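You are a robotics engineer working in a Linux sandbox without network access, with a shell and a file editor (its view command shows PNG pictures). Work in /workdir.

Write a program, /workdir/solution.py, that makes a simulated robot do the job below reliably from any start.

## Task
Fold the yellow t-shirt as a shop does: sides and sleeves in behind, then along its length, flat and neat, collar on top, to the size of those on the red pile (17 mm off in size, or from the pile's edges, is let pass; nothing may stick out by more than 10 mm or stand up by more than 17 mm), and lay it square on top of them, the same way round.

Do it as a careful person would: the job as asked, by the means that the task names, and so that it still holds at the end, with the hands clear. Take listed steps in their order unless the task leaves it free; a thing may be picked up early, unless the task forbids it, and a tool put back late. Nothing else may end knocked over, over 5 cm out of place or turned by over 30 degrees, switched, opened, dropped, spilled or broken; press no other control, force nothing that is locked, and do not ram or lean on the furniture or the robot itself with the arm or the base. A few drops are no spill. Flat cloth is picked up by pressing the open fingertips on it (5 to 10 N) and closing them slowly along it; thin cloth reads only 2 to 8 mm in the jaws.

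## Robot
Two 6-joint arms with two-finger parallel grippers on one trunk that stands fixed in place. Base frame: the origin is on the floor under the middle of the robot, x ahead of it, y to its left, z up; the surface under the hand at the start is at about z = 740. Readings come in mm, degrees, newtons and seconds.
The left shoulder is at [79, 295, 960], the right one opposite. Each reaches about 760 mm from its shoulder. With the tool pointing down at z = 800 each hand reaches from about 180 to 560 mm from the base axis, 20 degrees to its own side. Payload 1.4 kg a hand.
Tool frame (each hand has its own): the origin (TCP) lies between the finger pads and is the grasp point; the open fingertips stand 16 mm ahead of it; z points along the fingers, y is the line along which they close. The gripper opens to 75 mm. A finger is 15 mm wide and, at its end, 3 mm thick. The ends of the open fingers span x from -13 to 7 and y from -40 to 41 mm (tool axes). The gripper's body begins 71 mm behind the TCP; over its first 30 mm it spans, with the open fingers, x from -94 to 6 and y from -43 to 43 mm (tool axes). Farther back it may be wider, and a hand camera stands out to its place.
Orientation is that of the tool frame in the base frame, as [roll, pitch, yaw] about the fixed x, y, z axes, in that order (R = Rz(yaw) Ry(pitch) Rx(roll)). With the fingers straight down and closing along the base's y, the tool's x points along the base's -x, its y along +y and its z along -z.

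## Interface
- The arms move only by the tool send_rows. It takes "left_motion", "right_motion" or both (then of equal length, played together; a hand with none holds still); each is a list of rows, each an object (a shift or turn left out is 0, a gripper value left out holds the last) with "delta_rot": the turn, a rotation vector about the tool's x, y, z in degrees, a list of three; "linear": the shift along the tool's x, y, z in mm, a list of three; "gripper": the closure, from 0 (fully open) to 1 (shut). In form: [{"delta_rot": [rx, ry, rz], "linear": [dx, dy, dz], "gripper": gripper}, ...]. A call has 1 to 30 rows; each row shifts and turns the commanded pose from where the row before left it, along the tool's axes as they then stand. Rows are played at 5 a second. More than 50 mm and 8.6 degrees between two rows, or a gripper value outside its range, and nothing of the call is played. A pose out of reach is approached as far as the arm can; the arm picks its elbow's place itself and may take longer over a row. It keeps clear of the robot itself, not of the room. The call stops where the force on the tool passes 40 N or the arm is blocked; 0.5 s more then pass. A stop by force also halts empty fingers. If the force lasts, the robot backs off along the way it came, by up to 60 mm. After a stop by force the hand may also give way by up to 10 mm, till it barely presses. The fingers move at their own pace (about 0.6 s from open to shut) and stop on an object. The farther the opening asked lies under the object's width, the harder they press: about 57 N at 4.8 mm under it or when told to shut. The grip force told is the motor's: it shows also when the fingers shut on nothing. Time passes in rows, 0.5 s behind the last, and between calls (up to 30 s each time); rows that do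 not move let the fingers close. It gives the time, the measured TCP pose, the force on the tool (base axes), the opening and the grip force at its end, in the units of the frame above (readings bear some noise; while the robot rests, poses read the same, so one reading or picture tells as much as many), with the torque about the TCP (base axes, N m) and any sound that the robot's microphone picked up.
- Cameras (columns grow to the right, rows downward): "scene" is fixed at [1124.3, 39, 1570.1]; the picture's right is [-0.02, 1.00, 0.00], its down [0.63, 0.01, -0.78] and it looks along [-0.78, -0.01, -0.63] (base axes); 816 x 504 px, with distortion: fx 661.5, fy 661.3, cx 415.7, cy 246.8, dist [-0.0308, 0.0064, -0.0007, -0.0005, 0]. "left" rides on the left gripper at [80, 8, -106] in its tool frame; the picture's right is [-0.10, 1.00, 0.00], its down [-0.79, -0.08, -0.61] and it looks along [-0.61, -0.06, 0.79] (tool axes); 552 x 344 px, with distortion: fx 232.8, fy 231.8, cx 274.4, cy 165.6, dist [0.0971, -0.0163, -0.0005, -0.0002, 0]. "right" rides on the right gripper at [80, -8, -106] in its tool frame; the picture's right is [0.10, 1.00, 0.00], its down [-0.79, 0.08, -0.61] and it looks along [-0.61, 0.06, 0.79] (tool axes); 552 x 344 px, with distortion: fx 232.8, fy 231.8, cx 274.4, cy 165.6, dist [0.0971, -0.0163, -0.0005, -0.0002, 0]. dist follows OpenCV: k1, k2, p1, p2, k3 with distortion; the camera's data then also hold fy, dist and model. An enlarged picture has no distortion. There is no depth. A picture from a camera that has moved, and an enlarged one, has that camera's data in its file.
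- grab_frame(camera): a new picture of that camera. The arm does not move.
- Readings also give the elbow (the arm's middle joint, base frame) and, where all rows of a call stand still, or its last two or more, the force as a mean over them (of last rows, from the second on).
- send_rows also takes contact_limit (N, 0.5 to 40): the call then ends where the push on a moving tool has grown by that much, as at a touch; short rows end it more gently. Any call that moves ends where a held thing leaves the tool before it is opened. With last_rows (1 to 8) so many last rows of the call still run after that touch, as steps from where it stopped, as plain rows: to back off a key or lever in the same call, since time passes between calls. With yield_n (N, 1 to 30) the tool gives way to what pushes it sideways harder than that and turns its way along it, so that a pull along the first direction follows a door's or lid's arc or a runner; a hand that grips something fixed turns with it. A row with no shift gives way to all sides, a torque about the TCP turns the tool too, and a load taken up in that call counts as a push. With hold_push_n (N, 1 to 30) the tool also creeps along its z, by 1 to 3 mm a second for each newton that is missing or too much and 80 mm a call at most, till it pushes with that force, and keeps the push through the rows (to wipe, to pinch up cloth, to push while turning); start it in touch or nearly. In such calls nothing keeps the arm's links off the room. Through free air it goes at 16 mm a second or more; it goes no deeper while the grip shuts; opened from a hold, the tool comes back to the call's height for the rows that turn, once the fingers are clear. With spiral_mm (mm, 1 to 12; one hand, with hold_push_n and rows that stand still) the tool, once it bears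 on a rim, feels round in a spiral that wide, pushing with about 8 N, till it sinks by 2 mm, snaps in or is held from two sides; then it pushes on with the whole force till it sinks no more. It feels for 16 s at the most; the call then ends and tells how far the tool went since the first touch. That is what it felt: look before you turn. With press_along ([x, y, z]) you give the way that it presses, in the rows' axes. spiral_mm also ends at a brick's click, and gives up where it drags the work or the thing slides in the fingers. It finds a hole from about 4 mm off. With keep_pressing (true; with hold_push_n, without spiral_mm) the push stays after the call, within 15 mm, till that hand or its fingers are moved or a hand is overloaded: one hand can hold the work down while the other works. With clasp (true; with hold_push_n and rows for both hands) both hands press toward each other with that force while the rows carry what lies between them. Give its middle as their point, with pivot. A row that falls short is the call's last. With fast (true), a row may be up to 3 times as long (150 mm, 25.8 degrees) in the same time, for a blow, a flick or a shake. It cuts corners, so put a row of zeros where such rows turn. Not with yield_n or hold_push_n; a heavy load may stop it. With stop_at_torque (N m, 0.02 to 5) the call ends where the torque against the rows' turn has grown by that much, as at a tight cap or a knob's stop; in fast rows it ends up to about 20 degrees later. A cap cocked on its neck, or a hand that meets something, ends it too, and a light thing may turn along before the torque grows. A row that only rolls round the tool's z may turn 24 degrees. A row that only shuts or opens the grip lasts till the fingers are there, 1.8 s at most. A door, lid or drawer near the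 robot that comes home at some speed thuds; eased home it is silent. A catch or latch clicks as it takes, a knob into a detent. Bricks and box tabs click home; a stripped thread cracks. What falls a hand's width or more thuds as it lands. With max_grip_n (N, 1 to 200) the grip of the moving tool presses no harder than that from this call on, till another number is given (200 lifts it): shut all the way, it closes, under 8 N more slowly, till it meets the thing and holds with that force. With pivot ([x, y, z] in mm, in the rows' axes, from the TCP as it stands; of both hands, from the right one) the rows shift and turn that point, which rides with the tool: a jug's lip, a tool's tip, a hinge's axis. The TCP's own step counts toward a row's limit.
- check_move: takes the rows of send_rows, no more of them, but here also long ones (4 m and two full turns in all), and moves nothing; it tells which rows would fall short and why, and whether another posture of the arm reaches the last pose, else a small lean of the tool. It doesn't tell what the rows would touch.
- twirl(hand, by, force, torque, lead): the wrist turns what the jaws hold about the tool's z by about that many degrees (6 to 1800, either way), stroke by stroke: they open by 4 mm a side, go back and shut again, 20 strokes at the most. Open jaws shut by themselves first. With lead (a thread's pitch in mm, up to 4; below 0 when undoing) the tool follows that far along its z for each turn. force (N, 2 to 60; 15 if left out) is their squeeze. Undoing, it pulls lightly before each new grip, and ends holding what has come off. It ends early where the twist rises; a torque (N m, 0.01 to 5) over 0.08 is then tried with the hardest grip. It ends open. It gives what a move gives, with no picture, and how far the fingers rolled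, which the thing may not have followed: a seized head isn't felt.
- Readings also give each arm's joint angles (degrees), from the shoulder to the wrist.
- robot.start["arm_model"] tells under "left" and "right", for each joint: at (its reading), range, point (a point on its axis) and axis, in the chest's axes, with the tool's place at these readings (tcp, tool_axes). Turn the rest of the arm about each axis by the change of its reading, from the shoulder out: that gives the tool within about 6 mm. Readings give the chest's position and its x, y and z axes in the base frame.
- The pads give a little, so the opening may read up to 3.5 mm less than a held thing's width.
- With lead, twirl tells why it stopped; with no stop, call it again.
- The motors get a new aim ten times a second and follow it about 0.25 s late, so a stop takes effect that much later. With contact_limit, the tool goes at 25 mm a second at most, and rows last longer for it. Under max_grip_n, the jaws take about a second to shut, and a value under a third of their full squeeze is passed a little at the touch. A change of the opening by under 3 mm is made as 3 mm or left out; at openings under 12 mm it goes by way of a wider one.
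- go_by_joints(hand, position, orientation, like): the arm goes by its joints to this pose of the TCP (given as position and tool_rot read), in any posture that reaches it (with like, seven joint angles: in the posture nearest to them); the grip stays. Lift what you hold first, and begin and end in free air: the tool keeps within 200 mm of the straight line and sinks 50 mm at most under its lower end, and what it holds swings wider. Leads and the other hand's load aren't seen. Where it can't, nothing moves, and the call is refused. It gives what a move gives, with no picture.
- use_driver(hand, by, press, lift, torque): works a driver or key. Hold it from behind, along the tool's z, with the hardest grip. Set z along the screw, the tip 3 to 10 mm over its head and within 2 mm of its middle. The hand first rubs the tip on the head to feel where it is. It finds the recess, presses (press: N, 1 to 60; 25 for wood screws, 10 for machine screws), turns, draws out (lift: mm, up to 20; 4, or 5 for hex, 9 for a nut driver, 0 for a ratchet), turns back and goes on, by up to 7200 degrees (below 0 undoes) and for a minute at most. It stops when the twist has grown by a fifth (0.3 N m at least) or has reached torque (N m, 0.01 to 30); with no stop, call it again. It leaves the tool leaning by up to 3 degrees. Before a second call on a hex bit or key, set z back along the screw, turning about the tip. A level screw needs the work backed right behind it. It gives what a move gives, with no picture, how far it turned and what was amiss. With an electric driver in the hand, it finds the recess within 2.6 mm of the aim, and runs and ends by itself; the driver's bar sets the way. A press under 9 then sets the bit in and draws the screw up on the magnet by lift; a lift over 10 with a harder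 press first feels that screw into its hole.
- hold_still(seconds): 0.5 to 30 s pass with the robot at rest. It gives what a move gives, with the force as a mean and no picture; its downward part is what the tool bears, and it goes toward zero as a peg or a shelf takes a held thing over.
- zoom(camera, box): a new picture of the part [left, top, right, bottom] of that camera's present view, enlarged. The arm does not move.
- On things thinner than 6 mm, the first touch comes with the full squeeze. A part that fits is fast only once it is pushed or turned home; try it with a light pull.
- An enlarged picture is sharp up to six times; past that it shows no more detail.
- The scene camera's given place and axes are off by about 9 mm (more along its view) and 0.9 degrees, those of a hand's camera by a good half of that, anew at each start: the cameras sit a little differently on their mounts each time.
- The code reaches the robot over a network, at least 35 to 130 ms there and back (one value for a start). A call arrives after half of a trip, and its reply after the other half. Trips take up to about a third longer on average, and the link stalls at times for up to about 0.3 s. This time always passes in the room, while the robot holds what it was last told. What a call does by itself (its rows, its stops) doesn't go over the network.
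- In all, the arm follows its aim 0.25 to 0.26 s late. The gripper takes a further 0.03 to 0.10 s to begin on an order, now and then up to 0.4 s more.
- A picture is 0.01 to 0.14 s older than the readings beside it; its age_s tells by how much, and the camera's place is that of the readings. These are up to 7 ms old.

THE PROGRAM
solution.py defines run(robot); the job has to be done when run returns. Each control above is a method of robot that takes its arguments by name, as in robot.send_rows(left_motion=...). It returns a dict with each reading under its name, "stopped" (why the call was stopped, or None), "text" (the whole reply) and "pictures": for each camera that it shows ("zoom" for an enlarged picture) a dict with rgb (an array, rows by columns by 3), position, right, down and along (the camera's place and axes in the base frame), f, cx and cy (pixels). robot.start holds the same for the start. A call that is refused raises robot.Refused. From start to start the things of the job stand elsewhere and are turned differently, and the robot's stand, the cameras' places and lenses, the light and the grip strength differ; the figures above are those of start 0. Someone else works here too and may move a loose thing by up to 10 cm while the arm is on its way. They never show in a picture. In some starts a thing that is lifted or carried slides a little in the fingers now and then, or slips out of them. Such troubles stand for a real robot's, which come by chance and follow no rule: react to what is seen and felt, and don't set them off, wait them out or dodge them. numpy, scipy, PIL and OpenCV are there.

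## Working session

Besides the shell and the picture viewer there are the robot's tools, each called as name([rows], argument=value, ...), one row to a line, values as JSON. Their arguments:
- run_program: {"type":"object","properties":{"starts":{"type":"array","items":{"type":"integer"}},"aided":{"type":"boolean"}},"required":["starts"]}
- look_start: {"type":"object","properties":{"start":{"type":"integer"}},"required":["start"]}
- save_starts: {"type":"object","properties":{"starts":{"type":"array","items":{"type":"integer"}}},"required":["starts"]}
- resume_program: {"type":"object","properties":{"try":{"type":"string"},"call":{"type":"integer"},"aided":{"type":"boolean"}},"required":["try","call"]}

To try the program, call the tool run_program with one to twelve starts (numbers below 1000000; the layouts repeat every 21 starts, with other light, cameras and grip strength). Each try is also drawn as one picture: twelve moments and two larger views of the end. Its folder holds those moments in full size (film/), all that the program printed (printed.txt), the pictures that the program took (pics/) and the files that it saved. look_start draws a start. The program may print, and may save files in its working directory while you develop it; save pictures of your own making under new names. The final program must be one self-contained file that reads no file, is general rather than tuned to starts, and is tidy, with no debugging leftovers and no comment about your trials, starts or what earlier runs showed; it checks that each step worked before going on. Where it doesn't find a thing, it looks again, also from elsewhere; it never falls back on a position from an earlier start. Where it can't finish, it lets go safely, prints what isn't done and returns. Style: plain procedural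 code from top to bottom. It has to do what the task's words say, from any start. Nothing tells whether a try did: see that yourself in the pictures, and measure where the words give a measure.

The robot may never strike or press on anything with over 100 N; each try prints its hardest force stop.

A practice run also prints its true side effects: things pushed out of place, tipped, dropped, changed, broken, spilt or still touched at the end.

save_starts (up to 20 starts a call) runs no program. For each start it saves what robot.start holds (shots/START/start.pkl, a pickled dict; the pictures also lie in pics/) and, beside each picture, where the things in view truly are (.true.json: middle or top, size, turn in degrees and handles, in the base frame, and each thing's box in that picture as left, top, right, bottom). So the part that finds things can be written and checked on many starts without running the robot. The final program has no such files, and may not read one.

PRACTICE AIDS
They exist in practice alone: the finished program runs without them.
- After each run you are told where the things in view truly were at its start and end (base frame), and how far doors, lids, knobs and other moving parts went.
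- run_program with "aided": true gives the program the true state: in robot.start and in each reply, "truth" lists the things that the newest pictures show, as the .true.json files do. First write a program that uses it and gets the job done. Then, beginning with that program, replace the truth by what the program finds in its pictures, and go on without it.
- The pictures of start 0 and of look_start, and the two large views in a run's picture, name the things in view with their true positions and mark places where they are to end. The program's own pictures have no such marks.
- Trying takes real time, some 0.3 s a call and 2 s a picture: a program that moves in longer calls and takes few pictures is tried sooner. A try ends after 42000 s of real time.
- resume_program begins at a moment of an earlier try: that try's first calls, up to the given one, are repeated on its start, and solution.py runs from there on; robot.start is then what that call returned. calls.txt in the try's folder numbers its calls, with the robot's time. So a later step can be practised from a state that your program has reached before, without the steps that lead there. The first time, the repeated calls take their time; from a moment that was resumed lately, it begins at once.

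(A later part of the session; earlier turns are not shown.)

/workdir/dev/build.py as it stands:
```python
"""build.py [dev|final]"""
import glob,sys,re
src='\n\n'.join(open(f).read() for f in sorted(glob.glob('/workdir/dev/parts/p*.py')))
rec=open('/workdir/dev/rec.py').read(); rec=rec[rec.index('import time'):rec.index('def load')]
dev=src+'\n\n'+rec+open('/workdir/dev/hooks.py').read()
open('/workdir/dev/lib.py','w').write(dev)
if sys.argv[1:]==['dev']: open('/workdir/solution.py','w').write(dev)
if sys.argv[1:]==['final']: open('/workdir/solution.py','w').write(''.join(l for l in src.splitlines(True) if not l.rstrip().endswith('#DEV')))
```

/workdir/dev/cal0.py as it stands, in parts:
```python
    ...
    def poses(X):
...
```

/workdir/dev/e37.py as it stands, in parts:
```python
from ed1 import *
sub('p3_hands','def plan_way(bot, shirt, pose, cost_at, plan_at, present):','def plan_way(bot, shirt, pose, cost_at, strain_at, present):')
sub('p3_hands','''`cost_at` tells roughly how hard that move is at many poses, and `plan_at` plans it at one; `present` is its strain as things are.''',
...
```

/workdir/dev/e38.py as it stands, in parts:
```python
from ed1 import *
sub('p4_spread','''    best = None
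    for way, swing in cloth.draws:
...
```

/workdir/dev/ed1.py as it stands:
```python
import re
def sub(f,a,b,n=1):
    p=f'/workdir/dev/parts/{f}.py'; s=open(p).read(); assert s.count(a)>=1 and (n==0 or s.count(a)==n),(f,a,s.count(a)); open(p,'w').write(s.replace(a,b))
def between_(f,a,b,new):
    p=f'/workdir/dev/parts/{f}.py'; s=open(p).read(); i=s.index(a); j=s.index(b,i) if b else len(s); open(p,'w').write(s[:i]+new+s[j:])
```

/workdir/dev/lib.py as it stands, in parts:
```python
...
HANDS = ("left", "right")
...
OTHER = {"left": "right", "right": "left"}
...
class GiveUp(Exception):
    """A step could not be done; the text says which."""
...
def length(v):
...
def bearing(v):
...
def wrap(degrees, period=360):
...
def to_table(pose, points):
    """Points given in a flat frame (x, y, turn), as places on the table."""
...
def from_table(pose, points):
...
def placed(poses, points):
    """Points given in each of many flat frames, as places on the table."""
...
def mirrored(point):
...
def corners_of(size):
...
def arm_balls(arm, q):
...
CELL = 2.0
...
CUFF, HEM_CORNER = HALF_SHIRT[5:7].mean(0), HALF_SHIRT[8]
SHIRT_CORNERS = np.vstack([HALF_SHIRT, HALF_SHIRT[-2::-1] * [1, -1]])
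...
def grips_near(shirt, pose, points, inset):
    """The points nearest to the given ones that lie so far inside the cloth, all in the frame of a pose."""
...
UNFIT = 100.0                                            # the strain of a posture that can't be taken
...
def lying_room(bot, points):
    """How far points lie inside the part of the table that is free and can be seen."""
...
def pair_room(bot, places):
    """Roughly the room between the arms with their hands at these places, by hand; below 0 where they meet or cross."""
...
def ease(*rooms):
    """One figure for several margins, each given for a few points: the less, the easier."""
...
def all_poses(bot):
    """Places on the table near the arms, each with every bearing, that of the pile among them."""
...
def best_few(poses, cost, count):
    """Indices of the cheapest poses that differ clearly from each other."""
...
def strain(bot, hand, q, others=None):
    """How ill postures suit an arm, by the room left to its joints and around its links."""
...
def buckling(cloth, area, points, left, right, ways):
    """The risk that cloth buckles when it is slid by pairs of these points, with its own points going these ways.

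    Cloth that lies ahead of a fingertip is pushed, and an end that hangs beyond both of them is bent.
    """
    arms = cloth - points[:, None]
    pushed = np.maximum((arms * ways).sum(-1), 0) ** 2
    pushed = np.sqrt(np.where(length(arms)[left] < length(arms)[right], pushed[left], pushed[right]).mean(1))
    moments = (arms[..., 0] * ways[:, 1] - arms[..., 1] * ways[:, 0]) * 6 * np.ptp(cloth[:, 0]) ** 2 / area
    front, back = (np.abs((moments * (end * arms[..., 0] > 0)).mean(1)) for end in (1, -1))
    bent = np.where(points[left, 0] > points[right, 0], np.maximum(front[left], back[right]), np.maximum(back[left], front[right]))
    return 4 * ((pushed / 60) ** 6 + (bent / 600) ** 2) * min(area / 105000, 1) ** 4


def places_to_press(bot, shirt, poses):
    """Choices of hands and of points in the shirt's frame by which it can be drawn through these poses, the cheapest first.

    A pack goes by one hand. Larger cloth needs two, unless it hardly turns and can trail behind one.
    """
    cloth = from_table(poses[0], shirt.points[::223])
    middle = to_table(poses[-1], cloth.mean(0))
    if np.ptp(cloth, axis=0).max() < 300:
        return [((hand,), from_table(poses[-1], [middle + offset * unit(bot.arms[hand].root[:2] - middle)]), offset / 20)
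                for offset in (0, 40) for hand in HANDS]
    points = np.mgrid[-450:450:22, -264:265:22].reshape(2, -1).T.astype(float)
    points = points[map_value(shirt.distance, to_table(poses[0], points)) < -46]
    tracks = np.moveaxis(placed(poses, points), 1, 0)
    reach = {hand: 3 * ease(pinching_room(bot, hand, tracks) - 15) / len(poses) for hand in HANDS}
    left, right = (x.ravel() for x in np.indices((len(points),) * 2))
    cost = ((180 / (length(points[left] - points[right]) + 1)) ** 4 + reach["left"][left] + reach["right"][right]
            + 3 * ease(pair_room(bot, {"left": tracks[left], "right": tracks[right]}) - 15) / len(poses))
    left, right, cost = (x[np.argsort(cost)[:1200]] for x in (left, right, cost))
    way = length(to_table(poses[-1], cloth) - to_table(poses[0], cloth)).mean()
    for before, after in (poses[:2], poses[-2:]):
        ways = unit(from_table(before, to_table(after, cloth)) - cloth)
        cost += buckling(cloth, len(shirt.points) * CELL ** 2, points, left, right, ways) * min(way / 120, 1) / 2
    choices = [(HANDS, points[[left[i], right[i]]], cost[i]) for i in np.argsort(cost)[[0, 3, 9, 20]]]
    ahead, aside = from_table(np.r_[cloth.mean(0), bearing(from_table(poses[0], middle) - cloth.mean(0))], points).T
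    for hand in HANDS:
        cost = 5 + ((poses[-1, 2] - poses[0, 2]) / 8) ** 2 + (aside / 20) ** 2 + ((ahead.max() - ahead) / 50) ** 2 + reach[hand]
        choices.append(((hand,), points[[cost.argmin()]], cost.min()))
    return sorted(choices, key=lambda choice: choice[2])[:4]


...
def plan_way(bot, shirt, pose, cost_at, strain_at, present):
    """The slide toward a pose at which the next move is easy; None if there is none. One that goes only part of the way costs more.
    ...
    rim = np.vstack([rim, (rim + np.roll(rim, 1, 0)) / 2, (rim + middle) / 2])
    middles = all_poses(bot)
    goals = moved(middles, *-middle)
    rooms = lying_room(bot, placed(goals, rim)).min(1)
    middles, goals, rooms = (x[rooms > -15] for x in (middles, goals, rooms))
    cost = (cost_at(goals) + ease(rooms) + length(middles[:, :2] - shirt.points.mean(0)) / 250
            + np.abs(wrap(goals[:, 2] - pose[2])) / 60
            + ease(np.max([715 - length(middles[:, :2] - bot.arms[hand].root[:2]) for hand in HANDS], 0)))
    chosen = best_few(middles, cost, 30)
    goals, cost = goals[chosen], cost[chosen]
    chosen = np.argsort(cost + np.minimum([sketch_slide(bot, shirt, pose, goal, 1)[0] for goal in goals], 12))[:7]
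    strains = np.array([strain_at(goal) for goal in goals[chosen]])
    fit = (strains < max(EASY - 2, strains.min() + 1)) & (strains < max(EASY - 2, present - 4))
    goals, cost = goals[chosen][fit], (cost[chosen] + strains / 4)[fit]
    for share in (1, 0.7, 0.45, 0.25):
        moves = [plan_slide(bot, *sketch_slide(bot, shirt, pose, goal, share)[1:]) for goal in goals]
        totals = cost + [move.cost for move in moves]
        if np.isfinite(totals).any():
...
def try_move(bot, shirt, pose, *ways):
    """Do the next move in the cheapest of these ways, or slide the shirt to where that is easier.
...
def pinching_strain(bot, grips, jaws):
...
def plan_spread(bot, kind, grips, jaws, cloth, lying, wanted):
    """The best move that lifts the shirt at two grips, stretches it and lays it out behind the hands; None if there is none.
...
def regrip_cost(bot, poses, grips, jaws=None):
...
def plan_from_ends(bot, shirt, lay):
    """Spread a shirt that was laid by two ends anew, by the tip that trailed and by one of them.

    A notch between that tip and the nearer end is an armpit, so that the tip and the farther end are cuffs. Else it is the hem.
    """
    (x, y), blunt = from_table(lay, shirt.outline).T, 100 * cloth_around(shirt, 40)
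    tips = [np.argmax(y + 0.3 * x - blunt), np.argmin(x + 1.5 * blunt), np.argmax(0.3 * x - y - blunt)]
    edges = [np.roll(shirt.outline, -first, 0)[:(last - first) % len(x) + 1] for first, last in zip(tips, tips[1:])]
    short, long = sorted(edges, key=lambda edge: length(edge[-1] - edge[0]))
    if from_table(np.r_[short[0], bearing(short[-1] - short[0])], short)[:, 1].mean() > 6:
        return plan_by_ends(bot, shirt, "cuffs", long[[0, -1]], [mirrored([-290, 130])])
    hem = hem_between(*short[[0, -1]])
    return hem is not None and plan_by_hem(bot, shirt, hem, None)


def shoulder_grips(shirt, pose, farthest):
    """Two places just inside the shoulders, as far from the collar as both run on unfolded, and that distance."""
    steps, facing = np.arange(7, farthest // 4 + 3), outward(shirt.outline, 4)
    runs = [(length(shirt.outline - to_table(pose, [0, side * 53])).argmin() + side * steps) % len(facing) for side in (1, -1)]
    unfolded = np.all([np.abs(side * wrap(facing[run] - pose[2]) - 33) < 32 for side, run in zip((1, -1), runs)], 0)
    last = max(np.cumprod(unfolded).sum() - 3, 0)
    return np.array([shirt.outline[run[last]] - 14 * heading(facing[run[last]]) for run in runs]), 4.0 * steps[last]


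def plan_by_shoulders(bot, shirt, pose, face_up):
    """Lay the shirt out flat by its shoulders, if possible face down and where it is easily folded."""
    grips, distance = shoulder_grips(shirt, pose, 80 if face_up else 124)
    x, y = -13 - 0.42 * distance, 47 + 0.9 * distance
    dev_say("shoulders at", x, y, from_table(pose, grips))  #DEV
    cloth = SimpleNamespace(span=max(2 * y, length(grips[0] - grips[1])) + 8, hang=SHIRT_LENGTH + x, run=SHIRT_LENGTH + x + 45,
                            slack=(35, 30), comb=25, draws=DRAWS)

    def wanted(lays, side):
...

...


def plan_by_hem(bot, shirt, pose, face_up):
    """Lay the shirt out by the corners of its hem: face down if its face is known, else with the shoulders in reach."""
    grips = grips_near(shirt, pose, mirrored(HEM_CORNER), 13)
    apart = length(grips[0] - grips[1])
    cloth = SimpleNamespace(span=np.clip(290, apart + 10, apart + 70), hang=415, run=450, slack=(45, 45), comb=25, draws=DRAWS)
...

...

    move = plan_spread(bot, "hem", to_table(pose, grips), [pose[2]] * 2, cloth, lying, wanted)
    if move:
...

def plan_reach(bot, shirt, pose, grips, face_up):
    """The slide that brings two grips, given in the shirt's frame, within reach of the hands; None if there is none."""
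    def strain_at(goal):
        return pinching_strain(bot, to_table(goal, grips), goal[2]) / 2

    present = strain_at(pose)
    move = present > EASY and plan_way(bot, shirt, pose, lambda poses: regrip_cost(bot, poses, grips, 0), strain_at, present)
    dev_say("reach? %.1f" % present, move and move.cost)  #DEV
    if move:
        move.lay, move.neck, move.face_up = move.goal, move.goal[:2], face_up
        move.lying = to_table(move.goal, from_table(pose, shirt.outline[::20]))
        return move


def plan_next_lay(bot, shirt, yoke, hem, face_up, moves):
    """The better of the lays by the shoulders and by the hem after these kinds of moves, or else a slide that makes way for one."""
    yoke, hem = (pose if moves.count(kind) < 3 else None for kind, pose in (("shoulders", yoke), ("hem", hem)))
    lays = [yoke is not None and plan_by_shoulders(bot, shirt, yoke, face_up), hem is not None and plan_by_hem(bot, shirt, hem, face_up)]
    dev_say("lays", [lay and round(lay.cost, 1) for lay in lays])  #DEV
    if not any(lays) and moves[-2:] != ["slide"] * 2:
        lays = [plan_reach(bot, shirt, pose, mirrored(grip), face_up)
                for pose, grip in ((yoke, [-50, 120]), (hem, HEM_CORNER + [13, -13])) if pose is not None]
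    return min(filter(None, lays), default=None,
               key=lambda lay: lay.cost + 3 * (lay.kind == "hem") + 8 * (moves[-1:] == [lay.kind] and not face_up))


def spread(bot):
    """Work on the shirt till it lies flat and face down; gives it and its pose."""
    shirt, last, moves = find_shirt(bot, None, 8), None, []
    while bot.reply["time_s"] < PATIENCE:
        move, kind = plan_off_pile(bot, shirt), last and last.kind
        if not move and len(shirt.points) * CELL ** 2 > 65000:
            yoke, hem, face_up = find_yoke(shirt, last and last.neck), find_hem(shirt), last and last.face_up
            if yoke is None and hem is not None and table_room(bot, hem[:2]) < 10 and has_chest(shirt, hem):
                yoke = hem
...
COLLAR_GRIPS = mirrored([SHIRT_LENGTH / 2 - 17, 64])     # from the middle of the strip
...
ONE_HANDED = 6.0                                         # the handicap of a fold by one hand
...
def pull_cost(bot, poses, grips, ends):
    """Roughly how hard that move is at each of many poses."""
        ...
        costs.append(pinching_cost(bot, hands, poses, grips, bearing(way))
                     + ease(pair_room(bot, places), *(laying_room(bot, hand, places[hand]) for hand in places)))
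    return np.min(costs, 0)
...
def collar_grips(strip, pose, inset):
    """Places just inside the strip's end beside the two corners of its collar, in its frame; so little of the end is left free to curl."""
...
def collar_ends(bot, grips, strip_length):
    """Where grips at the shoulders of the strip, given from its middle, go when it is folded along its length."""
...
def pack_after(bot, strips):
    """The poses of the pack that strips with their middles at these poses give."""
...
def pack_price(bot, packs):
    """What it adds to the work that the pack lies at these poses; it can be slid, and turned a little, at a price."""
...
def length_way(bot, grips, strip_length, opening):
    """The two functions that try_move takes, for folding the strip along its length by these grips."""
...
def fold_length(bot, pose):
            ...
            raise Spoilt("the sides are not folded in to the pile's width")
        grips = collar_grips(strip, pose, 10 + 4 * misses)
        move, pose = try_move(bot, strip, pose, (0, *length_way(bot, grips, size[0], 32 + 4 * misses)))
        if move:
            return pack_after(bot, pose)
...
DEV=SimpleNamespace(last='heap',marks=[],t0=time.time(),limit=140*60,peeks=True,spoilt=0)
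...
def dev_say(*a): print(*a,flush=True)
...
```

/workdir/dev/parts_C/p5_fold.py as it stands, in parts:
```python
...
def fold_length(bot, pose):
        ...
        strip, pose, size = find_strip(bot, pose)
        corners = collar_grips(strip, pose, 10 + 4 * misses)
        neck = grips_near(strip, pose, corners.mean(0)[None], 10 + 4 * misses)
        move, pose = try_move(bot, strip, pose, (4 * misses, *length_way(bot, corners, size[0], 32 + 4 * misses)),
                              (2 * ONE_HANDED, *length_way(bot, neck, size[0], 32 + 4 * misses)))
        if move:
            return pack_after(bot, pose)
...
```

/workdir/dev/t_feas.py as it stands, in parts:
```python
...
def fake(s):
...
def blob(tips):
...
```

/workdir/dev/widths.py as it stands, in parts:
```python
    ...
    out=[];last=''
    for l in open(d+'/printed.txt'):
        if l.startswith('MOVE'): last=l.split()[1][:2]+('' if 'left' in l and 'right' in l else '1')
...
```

```bash
cd /workdir/dev; cat > t_len.py <<'EOF'
from t_feas import *
import lib
from multiprocessing import Pool
def one(s):
    bot=fake(s); P=all_poses(bot); out=[f'{s} pile {bot.pile.pose}']
    c=pull_cost(bot,P,COLLAR_GRIPS,collar_ends(bot,COLLAR_GRIPS,430)); pp=pack_price(bot,pack_after(bot,P))
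    rim=np.vstack([corners_of([430,172]),mirrored([0,86]),mirrored([-110,86])]); room=lying_room(bot,placed(P,rim)).min(1)
    for a in range(0,360,30):
        m=(np.abs(wrap(P[:,2]-a))<=15)&(room>-15); i=np.flatnonzero(m)[(c+pp+ease(room))[m].argmin()]
        mv=length_way(bot,COLLAR_GRIPS,430,32)[1](P[i])
        out.append(f'   {P[i]} pull {c[i]:.1f} pack {pp[i]:.1f} room {room[i]:.0f} strain {mv.strain-0.5*pp[i]:.1f}')
    return '\n'.join(out)
with Pool(2) as p:
    for r in p.imap(one,map(int,sys.argv[1:])): print(r)
EOF
./py t_len.py 14 16 17
```

```text
14 pile [614. 161.  50.]
   [380. 380. 350.] pull 35.5 pack 4.7 room -12 strain 114.2
   [400. 340.  20.] pull 60.4 pack 5.6 room -4 strain 114.4
   [420. 300.  50.] pull 79.6 pack 5.8 room -9 strain 114.1
   [400.  280.  102.5] pull 74.3 pack 4.6 room -13 strain 215.8
   [380. 260. 110.] pull 68.6 pack 4.5 room -15 strain 116.2
   [380.  380.  162.5] pull 36.6 pack 3.4 room -15 strain 232.8
   [440.  320.  192.5] pull 3.3 pack 2.9 room -3 strain 5.0
   [440. 320. 200.] pull 4.9 pack 2.7 room 3 strain 5.3
   [440. 300. 230.] pull 12.3 pack 2.1 room 6 strain 4.6
   [380. 360. 260.] pull 23.4 pack 2.8 room 2 strain 119.9
   [300.  300.  312.5] pull 21.7 pack 4.1 room 0 strain 3.5
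   [340.  360.  327.5] pull 17.6 pack 3.9 room 3 strain 2.2
16 pile [543.  71.  34.]
   [380. 340. 349.] pull 25.5 pack 5.0 room -7 strain 114.5
   [380. 280.  19.] pull 45.3 pack 5.5 room -11 strain 114.7
   [380. 260.  49.] pull 64.8 pack 5.4 room -14 strain 114.3
   [300.  300.  101.5] pull 67.2 pack 4.2 room -12 strain 121.4
   [280. 300. 109.] pull 66.8 pack 4.2 room -7 strain 229.9
   [460.  300.  161.5] pull 9.3 pack 2.9 room -6 strain 2.4
   [440.  300.  191.5] pull 2.4 pack 2.3 room 23 strain 4.2
   [440. 280. 214.] pull 2.7 pack 1.9 room 36 strain 4.1
   [420. 280. 229.] pull 3.0 pack 2.6 room 28 strain 5.9
   [340. 340. 259.] pull 13.1 pack 3.0 room 8 strain 114.7
   [300.  300.  311.5] pull 23.6 pack 4.2 room 3 strain 2.7
   [360.  360.  326.5] pull 17.1 pack 4.2 room 7 strain 2.7
17 pile [646.  93.  60.]
   [380. 280. 345.] pull 9.7 pack 4.3 room -10 strain 114.2
   [380. 280.  15.] pull 41.5 pack 4.8 room -10 strain 114.1
   [400. 240.  45.] pull 62.1 pack 5.3 room -8 strain 114.2
   [420. 180. 105.] pull 57.7 pack 4.8 room -4 strain 115.3
   [380.  120.  127.5] pull 17.6 pack 5.0 room -10 strain 110.4
   [500. 340. 165.] pull 15.7 pack 3.2 room -9 strain 2.1
   [440. 300. 195.] pull 2.5 pack 2.6 room 40 strain 3.1
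   [440. 260. 225.] pull 2.7 pack 2.1 room 34 strain 5.1
   [440. 260. 225.] pull 2.7 pack 2.1 room 34 strain 5.1
   [420. 260. 255.] pull 7.4 pack 2.3 room 6 strain 3.5
   [360. 260. 315.] pull 14.3 pack 3.5 room -13 strain 2.6
   [380.  300.  337.5] pull 7.6 pack 3.9 room -12 strain 3.0
```

```bash
cd /workdir/dev; cat > e39.py <<'EOF'
from ed1 import *
sub('p5_fold','+ ease(pair_room(bot, places), *(laying_room','+ ease(pair_room(bot, places) + 30, *(laying_room')
sub('p3_hands','''    chosen = best_few(middles, cost, 30)
''','''    chosen = np.union1d(best_few(middles, cost, 24), best_few(middles, cost + np.abs(wrap(goals[:, 2] - pose[2])) / 3, 8))
''')
between_('p4_spread','def plan_next_lay','def spread(','''def plan_next_lay(bot, shirt, yoke, hem, face_up, moves):
    """The better of the lays by the shoulders and by the hem after these kinds of moves, or a slide that makes way for one."""
    def price(move):
        again = moves[-1:] == [move.kind] and bool(move.face_up) == bool(face_up)
        return move.cost + {"shoulders": 0, "hem": 3, "slide": 22}[move.kind] + 8 * again

    options, beyond_reach = [], []
    for kind, plan, pose, grip in (("shoulders", plan_by_shoulders, yoke, [-50, 120]), ("hem", plan_by_hem, hem, HEM_CORNER + [13, -13])):
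        if pose is not None and moves.count(kind) < 3:
            move = plan(bot, shirt, pose, face_up)
            dev_say("lay by", kind, move and round(move.cost, 1))  #DEV
            options += [move] if move else []
            beyond_reach += [] if move else [(pose, mirrored(grip))]
    if min(map(price, options), default=np.inf) > 26 and moves[-3:] != ["slide"] * 3:
        options += filter(None, (plan_reach(bot, shirt, pose, grips, face_up) for pose, grips in beyond_reach))
    return min(options, default=None, key=price)


''')
EOF
python3 e39.py; python3 build.py; timeout 570 ./py mock.py 16 14 17u 11u
```

```text
16 up 74s T224 line:0 ends:1 REACH:0 REACH:2 shoulders@153:1 DRAW@153:0 SLIDE@94:3!low-20:slide<sl[2]P side+1@94:1 SLIDE@89:1!low-4:slide<sl[2]P side-1@89:4 SLIDE@113:1 SLIDE@141:0 SLIDE@157:0 SLIDE@176:0 length@-4:3 SLIDE@34:0 tow(142,253,0)@35:0 nudge@34:0 pat@34:0 pat@34:0 pat@34:0 pat@34:0 pat@34:0
16 dn 119s T251 line:0 ends:1 REACH:0 REACH:2 shoulders@168:2 SLIDE@155:1 SLIDE@-161:2 shoulders@164:2 SLIDE@154:0 hem@-19:3 SLIDE@-45:3!low-34:slide<sl[2]P SLIDE@-56:1 side-1@-56:2 side+1s@-56:1 side+1h@-56:0 length@124:4!low-34:let_go<carry_out[5]P SLIDE@34:0 tow(142,253,-0)@37:0 nudge@34:0 pat@34:0 pat@34:0 pat@34:0 pat@34:0 pat@34:0
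14 up 40s T98 line:1 ends:1 shoulders@131:1 DRAW@131:0 SLIDE@125:0 side+1@125:2 side-1s@125:1 side-1h@125:0 FAIL spoilt {"the shirt is not folded: the arms can't reach round it": inf}
14 dn 66s T167 line:1 ends:1 shoulders@-23:5!gap15:carry_out<carry[9] SLIDE@-25:0 side-1s@-25:0 side-1h@-25:1 side+1s@-25:2 side+1h@-25:0 SLIDE@-32:0 length@148:4!low-14:let_go<carry_out[7]P SLIDE@50:0 tow(125,254,0)@51:0 pat@51:0 pat@51:0 pat@51:0 pat@51:0
17 up 102s T415 line:0 ends:1 REACH:1 line:0 ends:1 REACH:1 line:0 ends:1 REACH:1 line:0 ends:1 REACH:1 line:0 ends:1 REACH:1 line:0 ends:1 REACH:1 line:0 ends:1 REACH:1 line:0 ends:1 REACH:1 line:0 ends:1 REACH:1 line:0 ends:1 REACH:1 line:0 FAIL long
11 up 42s T150 line:0 ends:1 shoulders@-24:1 side-1@-24:2 side+1s@-24:1 side+1h@-24:0 SLIDE@-96:4!low-13:slide<sl[6]T SLIDE@-135:1 length@45:2 SLIDE@45:0 tow(1,255,0)@48:4!low-23:let_go<carry_out[1]T pat@48:0!low-48:pat<pat_[7]T pat@48:0 pat@48:0!low-10:pat<pat_[5]T pat@48:0
```

```bash
cd /workdir/dev; grep -v "^   \|^  " /tmp/mock_17_True.txt | cut -c1-300 | head -24; echo;  grep -v "^   \|^  " /tmp/mock_14_True.txt | cut -c1-260 | tail -8; echo; grep -v "^   \|^  " /tmp/mock_16_False.txt | cut -c1-300 | grep "MOVE\|lay by\|reach\|try at"
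```

```text
MOVE line strain 0.2 cost 0.0 [420.  640.   82.5] left [381.5 254.3 741.2]->[420. 640. 755.] jaws [ 98.3 147.9] lean [10. 15.] 
MOVE ends strain 1.0 cost 10.1 [500.  400.    7.5] left [419.2 633.3 741.2]->[468.5 639.4 755. ] jaws [83.8 85.7] lean [10. 15.] right [360.6 184.1 743.3]->[531.5 160.6 755. ] jaws [113.1 112.1] lean [28. 45.] 
neck? 0.60 [ 270.3  498.4 -205.8]
hem? 0.47 [ 84.  319.3 187.2]
hem, one side? 0.67 [ 93.6 246.  187.1]
shoulders at -46.6 119.0 [[ -38.6  125.8]
 [ -50.7 -119.4]]
lay by shoulders None
make way [ 270.3  498.4 -205.8] -> [184.6 416.7 187.5] share 1 totals [5.6 5.7 6.7 6.2 6.2]
reach? 59.4 3.6940261600075273
MOVE slide strain 1.3 cost 3.7 [ 184.6  416.7 -172.5] left [416.  574.5 744.9]->[264.5 560.3 744.6] jaws [124.2 157.5] lean [7.5 5. ] right [281.8 297.3 748.5]->[304.7 255.  748.5] jaws [ 169.2 -157.5] lean [40. 40.] 
neck? 0.69 [ 184.2  418.  -172.9]
hem? 0.47 [108.8 185.4 220.8]
hem, one side? 0.69 [118.4 174.  220.9]
shoulders at -46.6 119.0 [[ -39.5  124. ]
 [ -49.2 -119.4]]
lay by shoulders None
reach? 1.0 False
MOVE line strain 0.4 cost 0.0 [420.  640.   82.5] left [306.1 197.9 741.8]->[420. 640. 755.] jaws [ 80.8 147.9] lean [15. 15.] 
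MOVE ends strain 1.0 cost 10.1 [500.  400.    7.5] left [419.2 633.3 741.2]->[468.5 639.4 755. ] jaws [83.8 85.7] lean [10. 15.] right [360.6 184.1 743.3]->[531.5 160.6 755. ] jaws [113.1 112.1] lean [28. 45.] 
neck? 0.60 [ 270.3  498.4 -205.8]
hem? 0.47 [ 84.  319.3 187.2]
hem, one side? 0.67 [ 93.6 246.  187.1]
shoulders at -46.6 119.0 [[ -38.6  125.8]

MOVE side strain 0.7 cost 0.0  left [428. 732. 744.]->[227.7 594.8 762. ] jaws [-165.6 -164.6] lean [35.  0.] 
rest [[-163.2  -76. ]
 [-415.5 -135.6]] [[-163.2  -80.7]
 [-414.3  -48.6]]
MOVE side strain 0.3 cost 0.0  left [528.  434.  741.2]->[456.2 384.8 762. ] jaws [34.4 27.1] lean [10.  0.] 
FOLDED [ 300.5  519.2 -235. ] [429.1 180.6] out 1.1 in -15.3 
try at [ 300.5  519.2 -235. ] handicap 0 strain 233.5 rough 155.5
make way [ 300.5  519.2 -235. ] -> [455.4 339.5 185. ] share 1 totals [86.3  inf 72.4  inf 73.3]

MOVE line strain 0.3 cost 0.0 [320. 680.  94.] left [347.5 290.3 740. ]->[320. 680. 755.] jaws [ 98.3 160.1] lean [ 0. 15.] 
MOVE ends strain 1.1 cost 11.6 [240. 400. 184.] left [319.5 673.6 741.2]->[223.2 640.7 755. ] jaws [94.9 94.4] lean [10.  0.] right [352.5 222.3 744. ]->[256.8 159.3 755. ] jaws [123.3 162.2] lean [35.  24.8] 
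lay by shoulders None
reach? 57.4 30.601424401327165
MOVE slide strain 0.2 cost 30.6 [503.6 442.6   2.1] left [379.2 322.9 744.6]->[322.5 303.9 744. ] jaws [97.3 62.1] lean [5. 0.] 
lay by shoulders None
reach? 57.4 7.7062285479921835
MOVE slide strain 1.9 cost 7.7 [586.7 248.3 -48.5] left [376.4 592.1 744.9]->[622.5 440.3 747. ] jaws [152.7 101.5] lean [ 7.5 25. ] right [392.  262.5 748.7]->[375.4 221.6 748. ] jaws [167.7 116.5] lean [42.5 35. ] 
lay by shoulders 25.7
MOVE shoulders strain 2.4 cost 25.7 [280. 420. 169.] left [659.7 401.7 744. ]->[311.5 582.3 755. ] jaws [121.2 153.6] lean [35.  0.] right [425.5 179.8 744. ]->[248.5 257.7 755. ] jaws [131.2 171.7] lean [35.  35.5] 
lay by shoulders 33.9
lay by hem None
reach? 58.9 10.86086486716967
MOVE slide strain 1.1 cost 10.9 [238.8 498.2 155.1] left [347.1 492.4 744.6]->[364.7 536.8 744.9] jaws [138.3 125.1] lean [5.  7.5] right [315.2 229.4 748. ]->[273.7 288.  748.5] jaws [-161.7 -174.9] lean [35. 40.] 
lay by shoulders None
lay by hem None
reach? 85.5 4.539681008849165
reach? 57.5 6.853443705457258
MOVE slide strain 1.5 cost 4.5 [ 159.4  350.  -161. ] left [420.8 606.6 744.9]->[215.5 555.4 744.3] jaws [ 95.4 139. ] lean [7.5 2.5] right [283.5 306.5 748.5]->[323.  243.4 748.3] jaws [ 155.4 -161. ] lean [40.  37.5] 
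lay by shoulders 34.7
lay by hem None
reach? 57.2 47.04540734614167
MOVE shoulders strain 2.3 cost 34.7 [300.  420.  161.5] right [243.3 250.5 744.9]->[261.  303.4 755. ] jaws [-141.1  176.3] lean [44.  48.4] left [163.1 474.3 744. ]->[339.  536.6 755. ] jaws [-161.1  160.3] lean [35.  0.] 
lay by shoulders 33.9
lay by hem None
reach? 58.8 6.99438478749838
MOVE slide strain 0.3 cost 7.0 [188.4 513.7 154. ] left [337.2 435.1 744.3]->[266.3 500.1 744.3] jaws [88.8 79. ] lean [2.5 2.5] 
lay by shoulders None
lay by hem 23.1
reach? 116.1 6.564516757943192
MOVE hem strain 2.9 cost 23.1 [260.  460.  161.5] right [500.  204.  744.9]->[213.6 321.2 755. ] jaws [123.8 152.8] lean [44.  67.5] left [624. 458. 744.]->[306.4 598.8 755. ] jaws [143.8 155.8] lean [35.  0.] 
try at [655.  326.4 -18.8] handicap 0 strain 118.4 rough 44.3
try at [655.  326.4 -18.8] handicap 6.0 strain 0.5 rough 14.1
MOVE slide strain 2.8 cost 8.8 [539.3 233.7 -44.8] left [305.7 491.8 744.6]->[298.  535.6 744.6] jaws [161.2 135.2] lean [5. 5.] right [484.7 198.4 748.7]->[330.1 193.5 748.5] jaws [116.2  90.2] lean [42.5 40. ] 
try at [539.1 233.5 -44.9] handicap 0 strain 111.4 rough 20.4
MOVE slide strain 0.7 cost 0.8 [479.4 203.2 -56. ] left [329.4 535.9 744.6]->[331.7 540.2 744.6] jaws [135.1 124. ] lean [5. 5.] right [345.4 209.2 747.5]->[284.6 216.5 747. ] jaws [-179.9  169. ] lean [30. 25.] 
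try at [478.4 202.7 -56.1] handicap 0 strain 2.1 rough 4.2
MOVE side strain 2.1 cost 0.0  right [228. 172. 744.]->[419.9 302.1 762. ] jaws [54.1 64.8] lean [35.  48.8] left [130. 468. 744.]->[194.5 511.7 762. ] jaws [-145.9 -137.9] lean [35. 15.] 
try at [480.1 203.8 -56. ] handicap 0 strain 114.2 rough 79.9
try at [480.1 203.8 -56. ] handicap 6.0 strain 0.5 rough 2.9
MOVE side strain 0.5 cost 0.0  left [604.  424.  743.3]->[404.2 286.  762. ] jaws [44.6 42.7] lean [28.  0.] 
MOVE side strain 0.2 cost 0.0  left [362.  626.  741.2]->[287.7 574.7 762. ] jaws [-145.4 -144.7] lean [10.  0.] 
try at [359.  381.7 -56.1] handicap 0 strain 4.3 rough 30.8
MOVE length strain 4.3 cost 12.9  left [526. 256. 740.]->[403.4 438.1 768. ] jaws [123.9 127.8] lean [ 0. 20.] right [416.  182.  744.9]->[293.5 364.  768. ] jaws [123.9 137. ] lean [44. 60.] 
try at [395.9 327.1 124.1] handicap 0 strain 230.4 rough 328.1
MOVE slide strain 0.3 cost 0.1 [520.1 360.1  34. ] left [394.3 316.7 744.6]->[509.8 361.7 744.9] jaws [139.1  49. ] lean [5.  7.5] 
try at [519.1 360.1  34.1] handicap 0 strain 0.4 rough 0.2
MOVE tow strain 0.4 cost 0.0  left [534.  274.  742.4]->[550.5 -11.5 796. ] jaws [124.1 130.5] lean [23.7 35.5] 
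MOVE nudge strain 0.3 cost 0.0  left [434.   56.  783.2]->[417.3  69.5 794. ] jaws [37.1 36.9] lean [10.  24.8] 
```

```bash
cd /workdir/dev; python3 widths.py 031 | cut -c1-260; grep -H "MOVE length" ../runs/031_*/printed.txt | sed 's#../runs/##; s#/printed.txt##' | awk '{print $1, (index($0,"left")&&index($0,"right"))?"two":"one"}' | tr '\n' ';'
```

```text
37 P226x182
44 P226x184 si1:426x172+11 P226x185 le1:211x191+2 sl1:220x194+3 to1:222x196+9 nu1:222x195+7 h40.0/47.0 pat:223x202+4 h34.0/45.0 pat:224x199+7 h34.0/44.0 SPOI
    
46 P226x185 si1:418x191+8 P226x186 le1:211x204+9 sl1:215x200+8 to1:228x212+8 nu1:235x213+6 nu1:234x212+7 nu1:236x214+7 nu1:238x220+13 SPOI
    
48 P224x187 si1:425x178+5 P224x186 le:206x188+12 sl1:211x192+12 to1:223x203+24 nu1:230x214+17 h34.0/36.0 pat:230x216+15 h32.0/36.0 SPOI
     si1:426x180+9 P224x185 le:233x197+4 sl1:235x199+4
49 P232x185 si1:424x181+12 P230x186 le1:213x195+5 sl1:218x195+5 to1:224x206+7 nu1:218x206+8 nu1:219x203+6 h44.0/44.0 pat:228x207+9 h30.0/34.0 SPOI
    
50 P222x186 si1:425x179+5 P223x186 le1:241x190+17 sl1:239x191+18 to1:239x191+16 to1:228x204+12 nu1:228x202+12 h46.0/49.0 pat:231x206+10 h40.0/39.0 pat:232x205+11 h34.0/38.0 SPOI
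    
53 P225x190 si1:433x177+11 sl:418x192+8 sl:425x186+10 sl:416x190+8 P224x189 le:233x195+10 sl1:234x198+9 to1:227x219+7 nu1:228x213+12 h46.0/44.0 pat:228x213+17 h46.0/44.0 pat:227x213+17 nu1:228x212+18 h42.0/42.0 pat:241x213+18 h66.0/42.0 SPOI
    
56 P224x181
57 P222x185 si1:433x172+7 sl:428x178+7 sl:430x178+6 P223x183 le:220x180+2 to1:219x189+4 nu1:223x188+4 h46.0/45.0 pat:223x195+4 h32.0/33.0 DONE
    
59 P228x185 si:435x180+10 P227x184 le1:208x185+11 sl1:208x187+10 to1:213x191+13 nu1:220x198+12 nu1:221x202+10 nu1:217x207+11 h62.0/62.0 pat:224x208+12 nu1:219x207+15 h46.0/54.0
61 P225x186 SPOI
     SPOI
     SPOI
    
76 P220x185 si1:432x181+3 sl:430x180+6 sl:424x173+14 le:214x181+10 SPOI
    
031_start44:MOVE one;031_start46:MOVE one;031_start48:MOVE two;031_start48:MOVE two;031_start49:MOVE one;031_start50:MOVE one;031_start53:MOVE two;031_start57:MOVE two;031_start59:MOVE one;031_start76:MOVE two;
```

```bash
cd /workdir/dev; cat > e40.py <<'EOF'
from ed1 import *
sub('p5_fold','''        grips = collar_grips(strip, pose, 10 + 4 * misses)
        move, pose = try_move(bot, strip, pose, (0, *length_way(bot, grips, size[0], 32 + 4 * misses)))
''','''        corners = collar_grips(strip, pose, 10 + 4 * misses)
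        neck = grips_near(strip, pose, corners.mean(0)[None], 10 + 4 * misses)
        move, pose = try_move(bot, strip, pose, (0, *length_way(bot, corners, size[0], 32 + 4 * misses)),
                              (4 * ONE_HANDED, *length_way(bot, neck, size[0], 32 + 4 * misses)))
''')
sub('p3_hands','''    ahead, aside = from_table(np.r_[cloth.mean(0), bearing(from_table(poses[0], middle) - cloth.mean(0))], points).T
    for hand in HANDS:
        cost = 5 + ((poses[-1, 2] - poses[0, 2]) / 8) ** 2 + (aside / 20) ** 2 + ((ahead.max() - ahead) / 50) ** 2 + reach[hand]
''','''    swing, shift = poses[-1, 2] - poses[0, 2], from_table(poses[0], middle) - cloth.mean(0)
    ahead, aside = from_table(np.r_[cloth.mean(0), bearing(shift) - swing / 2], points).T
    aside += np.radians(swing) * length(cloth - cloth.mean(0)).mean() ** 2 / (length(shift) + 10)
    for hand in HANDS:
        cost = 5 + (softness * swing / 10) ** 2 + (aside / 20) ** 2 + ((ahead.max() - ahead) / 50) ** 2 + reach[hand]
''')
sub('p3_hands','''    return 4 * ((pushed / 60) ** 6 + (bent / 600) ** 2) * min(area / 105000, 1) ** 4
''','''    return 4 * ((pushed / 60) ** 6 + (bent / 600) ** 2)
''')
sub('p3_hands','''    way = length(to_table(poses[-1], cloth) - to_table(poses[0], cloth)).mean()
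''','''    way, area = length(to_table(poses[-1], cloth) - to_table(poses[0], cloth)).mean(), len(shirt.points) * CELL ** 2
    softness = min(area / 105000, 1) ** 4
''')
sub('p3_hands','cost += buckling(cloth, len(shirt.points) * CELL ** 2, points, left, right, ways) * min(way / 120, 1) / 2','cost += softness * buckling(cloth, area, points, left, right, ways) * min(way / 120, 1) / 2')
sub('p3_hands','Larger cloth needs two, unless it hardly turns and can trail behind one.','Larger cloth needs two, unless it can trail behind one, which pulls off its middle to turn it.')
EOF
python3 e40.py; python3 build.py; cat > t_17.py <<'EOF'
from t_feas import *
import lib
bot=fake(17); pose=np.array([184.2,418.,-172.9]); s=blob(to_table(pose,SHIRT_CORNERS))
PL=lib.plan_lay
def pl(bot,hands,grips,jaws,lay,side,cloth):
    m=PL(bot,hands,grips,jaws,lay,side,cloth)
    B={h:arm_balls(bot.arms[h],p) for h,p in m.paths.items()}
    print(hands,lay,side,'%.0f'%m.strain,*[(h,strain(bot,h,p,B[OTHER[h]]).round().astype(int)) for h,p in m.paths.items()]); return m
lib.plan_lay=pl
print(plan_by_shoulders(bot,s,pose,True))
EOF
./py t_17.py | cut -c1-260 | head -30
```

```text
shoulders at -46.6 119.0 [[ -46.5  120.1]
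 [ -46.1 -117.3]]
('right', 'left') [620. 400.   0.] -1 114 ('right', array([  2,   1,   1,   0,   0,   0,   0,   1,   0,   0,   0,   0,   2, 113, 113, 113, 113, 113])) ('left', array([0, 0, 0, 0, 0, 0, 0, 1, 0, 0, 0, 0, 0, 0, 0, 0, 0, 0]))
('right', 'left') [600.  320.  352.5] -1 2 ('right', array([2, 1, 1, 0, 0, 0, 0, 0, 0, 0, 0, 0, 0, 0, 0, 1, 1, 2])) ('left', array([0, 0, 0, 0, 0, 0, 0, 0, 0, 0, 0, 0, 0, 0, 0, 0, 0, 0]))
namespace(paths={'right': array([[ 67.6,  72.5,  47.8,  23.1,  63.8, -30.7],
       [ 67.6,  64.3,  61.6,  10.7,  66.3, -19.5],
       [ 68.5,  54.4,  62.4,  19.4,  66.3, -22.8],
       [ 69.8,  44. ,  66.6,  22. ,  66.4, -29.7],
       [ 70.9,  33. ,  74.6,  17.3,  66. , -33. ],
       [ 72.3,  26.9,  72.9,  21.6,  65.9, -36.7],
       [ 74.4,  23.7,  66.6,  30.5,  67.1, -47.1],
       [ 78.5,  20.7,  63.5,  36. ,  73.9, -56.6],
       [ 75.8,  19.6,  77.4,  22.9,  87.9, -58. ],
       [ 69.9,  24.6,  83.7,  11.7,  93.9, -57.5],
       [ 62.7,  33.5,  84.4,   2.2,  94.3, -57.5],
       [ 56.7,  45.2,  79.3,  -4.4,  94. , -58. ],
       [ 52.6,  56.9,  71. ,  -7.9,  93.9, -61.8],
       [ 50. ,  68.8,  61.4, -10. ,  94.1, -72.7],
       [ 48.8,  76.3,  55.1, -11.4,  94.1, -83.5],
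       [ 48.3,  80.8,  51.1, -11.8,  94.1, -87.3],
       [ 47.5,  83.5,  45.4,  -8.7,  94.1, -87.6],
       [ 46.7,  86.9,  38.1,  -4.9,  94. , -87.7]]), 'left': array([[-63.6,  30.4, 122.6,  26.9,  90. ,  43.5],
       [-64.3,  24.2, 123.3,  32.2,  90.4,  52.4],
       [-61.2,   9.8, 120.4,  45.4,  94.7,  51.8],
       [-53.7,  -6.3, 119.9,  51.9, 105.7,  51.7],
       [-48.4, -21.5, 119.8,  54.5, 113.5,  53.1],
       [-45.1, -34.5, 119.3,  54.2, 117.7,  54.1],
       [-41.5, -42. , 116.5,  54.3, 122. ,  54.9],
       [-40. , -39.6, 106.2,  62.8, 123.2,  56.3],
       [-32.9, -28.8, 108.2,  58.6, 116.7,  56.5],
```

```bash
cd /workdir/dev; cat > t_17.py <<'EOF'
from mock import *
PL=lib.plan_lay; n=[0]
def pl(bot,hands,grips,jaws,lay,side,cloth):
    m=PL(bot,hands,grips,jaws,lay,side,cloth)
    B={h:arm_balls(bot.arms[h],p) for h,p in m.paths.items()}
    print('PL',hands,grips.ravel(),lay,side,'%.0f'%m.strain,*[(h,np.flatnonzero(strain(bot,h,p,B[OTHER[h]])>90)) for h,p in m.paths.items()]); return m
lib.plan_lay=pl
PS=lib.pinching_strain
def ps(bot,g,j):
    r=PS(bot,g,j); print('PS',g.ravel(),r); return r
lib.pinching_strain=ps
LINE=lib.plan_line
def line(*a):
    n[0]+=1
    if n[0]>1: raise GiveUp('x')
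    return LINE(*a)
lib.plan_line=line
print(one(17,True))
EOF
./py t_17.py | grep "^P[LS]\|MOVE\|^17" | cut -c1-220 | head -50
```

```text
MOVE line strain 0.2 cost 0.0 [420.  640.   82.5] left [381.5 254.3 741.2]->[420. 640. 755.] jaws [ 98.3 147.9] lean [10. 15.] 
PS [419.2 633.3 360.6 184.1] 1.0158644221558717
PL ('left', 'right') [419.2 633.3 360.6 184.1] [500.  400.    7.5] 1 1 ('left', array([], dtype=int64)) ('right', array([], dtype=int64))
MOVE ends strain 1.0 cost 10.1 [500.  400.    7.5] left [419.2 633.3 741.2]->[468.5 639.4 755. ] jaws [83.8 85.7] lean [10. 15.] right [360.6 184.1 743.3]->[531.5 160.6 755. ] jaws [113.1 112.1] lean [28. 45.] 
PS [250.2 368.4 367.9 583.8] 116.59165105723775
PS [263.  368.6 367.6 584.6] 118.80693586645047
PS [240.  306.  302.1 537.8] 104.0158730320894
PS [249.8 304.2 218.5 542.2] 1.8839397141939673
PS [270.1 258.9 390.1 466.8] 1.5419462346215886
PS [220.  286.  282.1 517.8] 110.38707995879884
PS [238.1 276.8 238.1 516.8] 7.219607303734274
PS [248.1 310.8 279.4 548.8] 2.4182078636406814
PS [288.5 256.  434.6 446.5] 1.254602582506551
MOVE slide strain 1.3 cost 3.7 [ 184.6  416.7 -172.5] left [416.  574.5 744.9]->[264.5 560.3 744.6] jaws [124.2 157.5] lean [7.5 5. ] right [281.8 297.3 748.5]->[304.7 255.  748.5] jaws [ 169.2 -157.5] lean [40. 40.] 
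PS [238.8 299.8 218.3 542.6] 103.55106457394926
PS [248.7 305.1 219.  543.2] 2.0102619686521717
17 up 10s T39 line:0 ends:1 REACH:1 FAIL x
```

```bash
cd /workdir/dev; cat > e41.py <<'EOF'
from ed1 import *
between_('p4_spread','def plan_reach','def spread(','''def plan_reach(bot, shirt, pose, grips, face_up):
    """The slide that brings two grips well within reach of the hands, if they aren't; else None. The shirt lies at this pose."""
    def strain_at(goal):
        return pinching_strain(bot, to_table(goal, own) - [12, 0], goal[2]) / 2

    own = from_table(pose, grips)
    move = (pinching_strain(bot, grips, pose[2]) > UNFIT - 3
            and plan_way(bot, shirt, pose, lambda poses: regrip_cost(bot, poses, own, 0), strain_at, UNFIT / 2))
    dev_say("reach?", move and move.cost)  #DEV
    if move:
        move.lay, move.neck, move.face_up = move.goal, move.goal[:2], face_up
        move.lying = to_table(move.goal, from_table(pose, shirt.outline[::20]))
        return move


def plan_next_lay(bot, shirt, yoke, hem, face_up, moves):
    """The better of the lays by the shoulders and by the hem after these kinds of moves, or a slide that makes way for one."""
    def price(move):
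        again = moves[-1:] == [move.kind] and bool(move.face_up) == bool(face_up)
        return move.cost + {"shoulders": 0, "hem": 3, "slide": 22}[move.kind] + 8 * again

    holds = []
    if yoke is not None and moves.count("shoulders") < 3:
        holds.append((plan_by_shoulders, yoke, shoulder_grips(shirt, yoke, 80 if face_up else 124)))
    if hem is not None and moves.count("hem") < 3:
        holds.append((plan_by_hem, hem, hem_grips(shirt, hem)))
    options = list(filter(None, (plan(bot, pose, grips, face_up) for plan, pose, grips in holds)))
    dev_say("lays", [(move.kind, round(price(move))) for move in options])  #DEV
    if min(map(price, options), default=np.inf) > 26 and moves[-3:] != ["slide"] * 3:
        options += filter(None, (plan_reach(bot, shirt, pose, grips, face_up) for _, pose, grips in holds))
    return min(options, default=None, key=price)


''')
sub('p4_spread','''as far from the collar as both run on unfolded, and that distance."""''','''as far from the collar as both run on unfolded."""''')
sub('p4_spread','''for run in runs]), 4.0 * steps[last]
''','''for run in runs])


def hem_grips(shirt, pose):
    return to_table(pose, grips_near(shirt, pose, mirrored(HEM_CORNER), 13))
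''')
sub('p4_spread','''def plan_by_shoulders(bot, shirt, pose, face_up):
    """Lay the shirt out flat by its shoulders, if possible face down and where it is easily folded."""
    grips, distance = shoulder_grips(shirt, pose, 80 if face_up else 124)
    x, y = -13 - 0.42 * distance, 47 + 0.9 * distance
''','''def plan_by_shoulders(bot, pose, grips, face_up):
    """Lay the shirt out flat by grips on its shoulders, if possible face down and where it is easily folded."""
    distance = length(from_table(pose, grips) - mirrored([-13, 47])).mean()
    x, y = -13 - 0.42 * distance, 47 + 0.9 * distance
''')
sub('p4_spread','''def plan_by_hem(bot, shirt, pose, face_up):
    """Lay the shirt out by the corners of its hem: face down if its face is known, else with the shoulders in reach."""
    grips = grips_near(shirt, pose, mirrored(HEM_CORNER), 13)
''','''def plan_by_hem(bot, pose, grips, face_up):
    """Lay the shirt out by grips at the corners of its hem: face down if its face is known, else with the shoulders in reach."""
''')
sub('p4_spread','plan_spread(bot, "hem", to_table(pose, grips), [pose[2]]','plan_spread(bot, "hem", grips, [pose[2]]')
sub('p4_spread','plan_by_hem(bot, shirt, hem, None)','plan_by_hem(bot, hem, hem_grips(shirt, hem), None)')
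EOF
python3 e41.py; python3 build.py; python3 - <<'EOF'
import re,glob,numpy as np
R=[]
for r in glob.glob('/workdir/runs/03[01]_*'):
    for m in re.finditer(r'shoulders at (\S+) (\S+) \[\[([^]]*)\]\s+\[([^]]*)\]',open(r+'/printed.txt').read()):
        d=(float(m[2])-47)/0.9; g=np.array([m[3].split(),m[4].split()],float); R.append((d,np.linalg.norm(g-[[-13,47],[-13,-47]],axis=1).mean()))
R=np.array(R); print(len(R),np.percentile(R[:,1]-R[:,0],[0,10,50,90,100]))
EOF
timeout 500 ./py mock.py 17 14u 16u
```

```text
82 [-11.64955115  -7.15529553  -2.77827079   1.55781859   5.70826507]
17 up 59s T162 line:0 ends:1 REACH:1 shoulders@-9:2 SLIDE@30:1 side-1@30:3!gap18:travel<come_down[7] SLIDE@52:2 side+1@52:1 SLIDE@117:3 1:@117:2 length@-63:2 SLIDE@60:0 tow(140,249,-0)@60:1 pat@60:0 pat@60:0 pat@60:0 pat@60:0
17 dn 43s T178 line:0 ends:1 shoulders@165:5 side+1s@165:1 side+1h@165:0 side-1s@165:0 side-1h@165:1 SLIDE@-165:0 length@15:3 SLIDE@60:0 tow(141,249,0)@65:1 nudge@60:0 pat@60:0 pat@60:0 pat@60:0!low-14:pat<pat_[5]T pat@60:0 pat@60:0
14 up 40s T163 line:1 ends:1 shoulders@131:1 DRAW@131:0 SLIDE@125:0 side+1@125:2 side-1s@125:1 side-1h@125:0 SLIDE@-168:0 length@12:5 SLIDE@50:0 tow(125,254,0)@48:0 pat@48:0 pat@48:0 pat@48:0 pat@48:0
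16 up 62s T209 line:0 ends:1 REACH:4!low-26:slide<sl[2]P REACH:2 shoulders@153:1 DRAW@153:0 SLIDE@94:3!low-20:slide<sl[2]P side+1@94:1 SLIDE@89:1!low-4:slide<sl[2]P side-1@89:4 SLIDE@150:0 SLIDE@177:0 length@-3:4 SLIDE@34:0 tow(142,253,0)@38:0 nudge@34:0 pat@34:0 pat@34:0 pat@34:0 pat@34:0 pat@34:0
```

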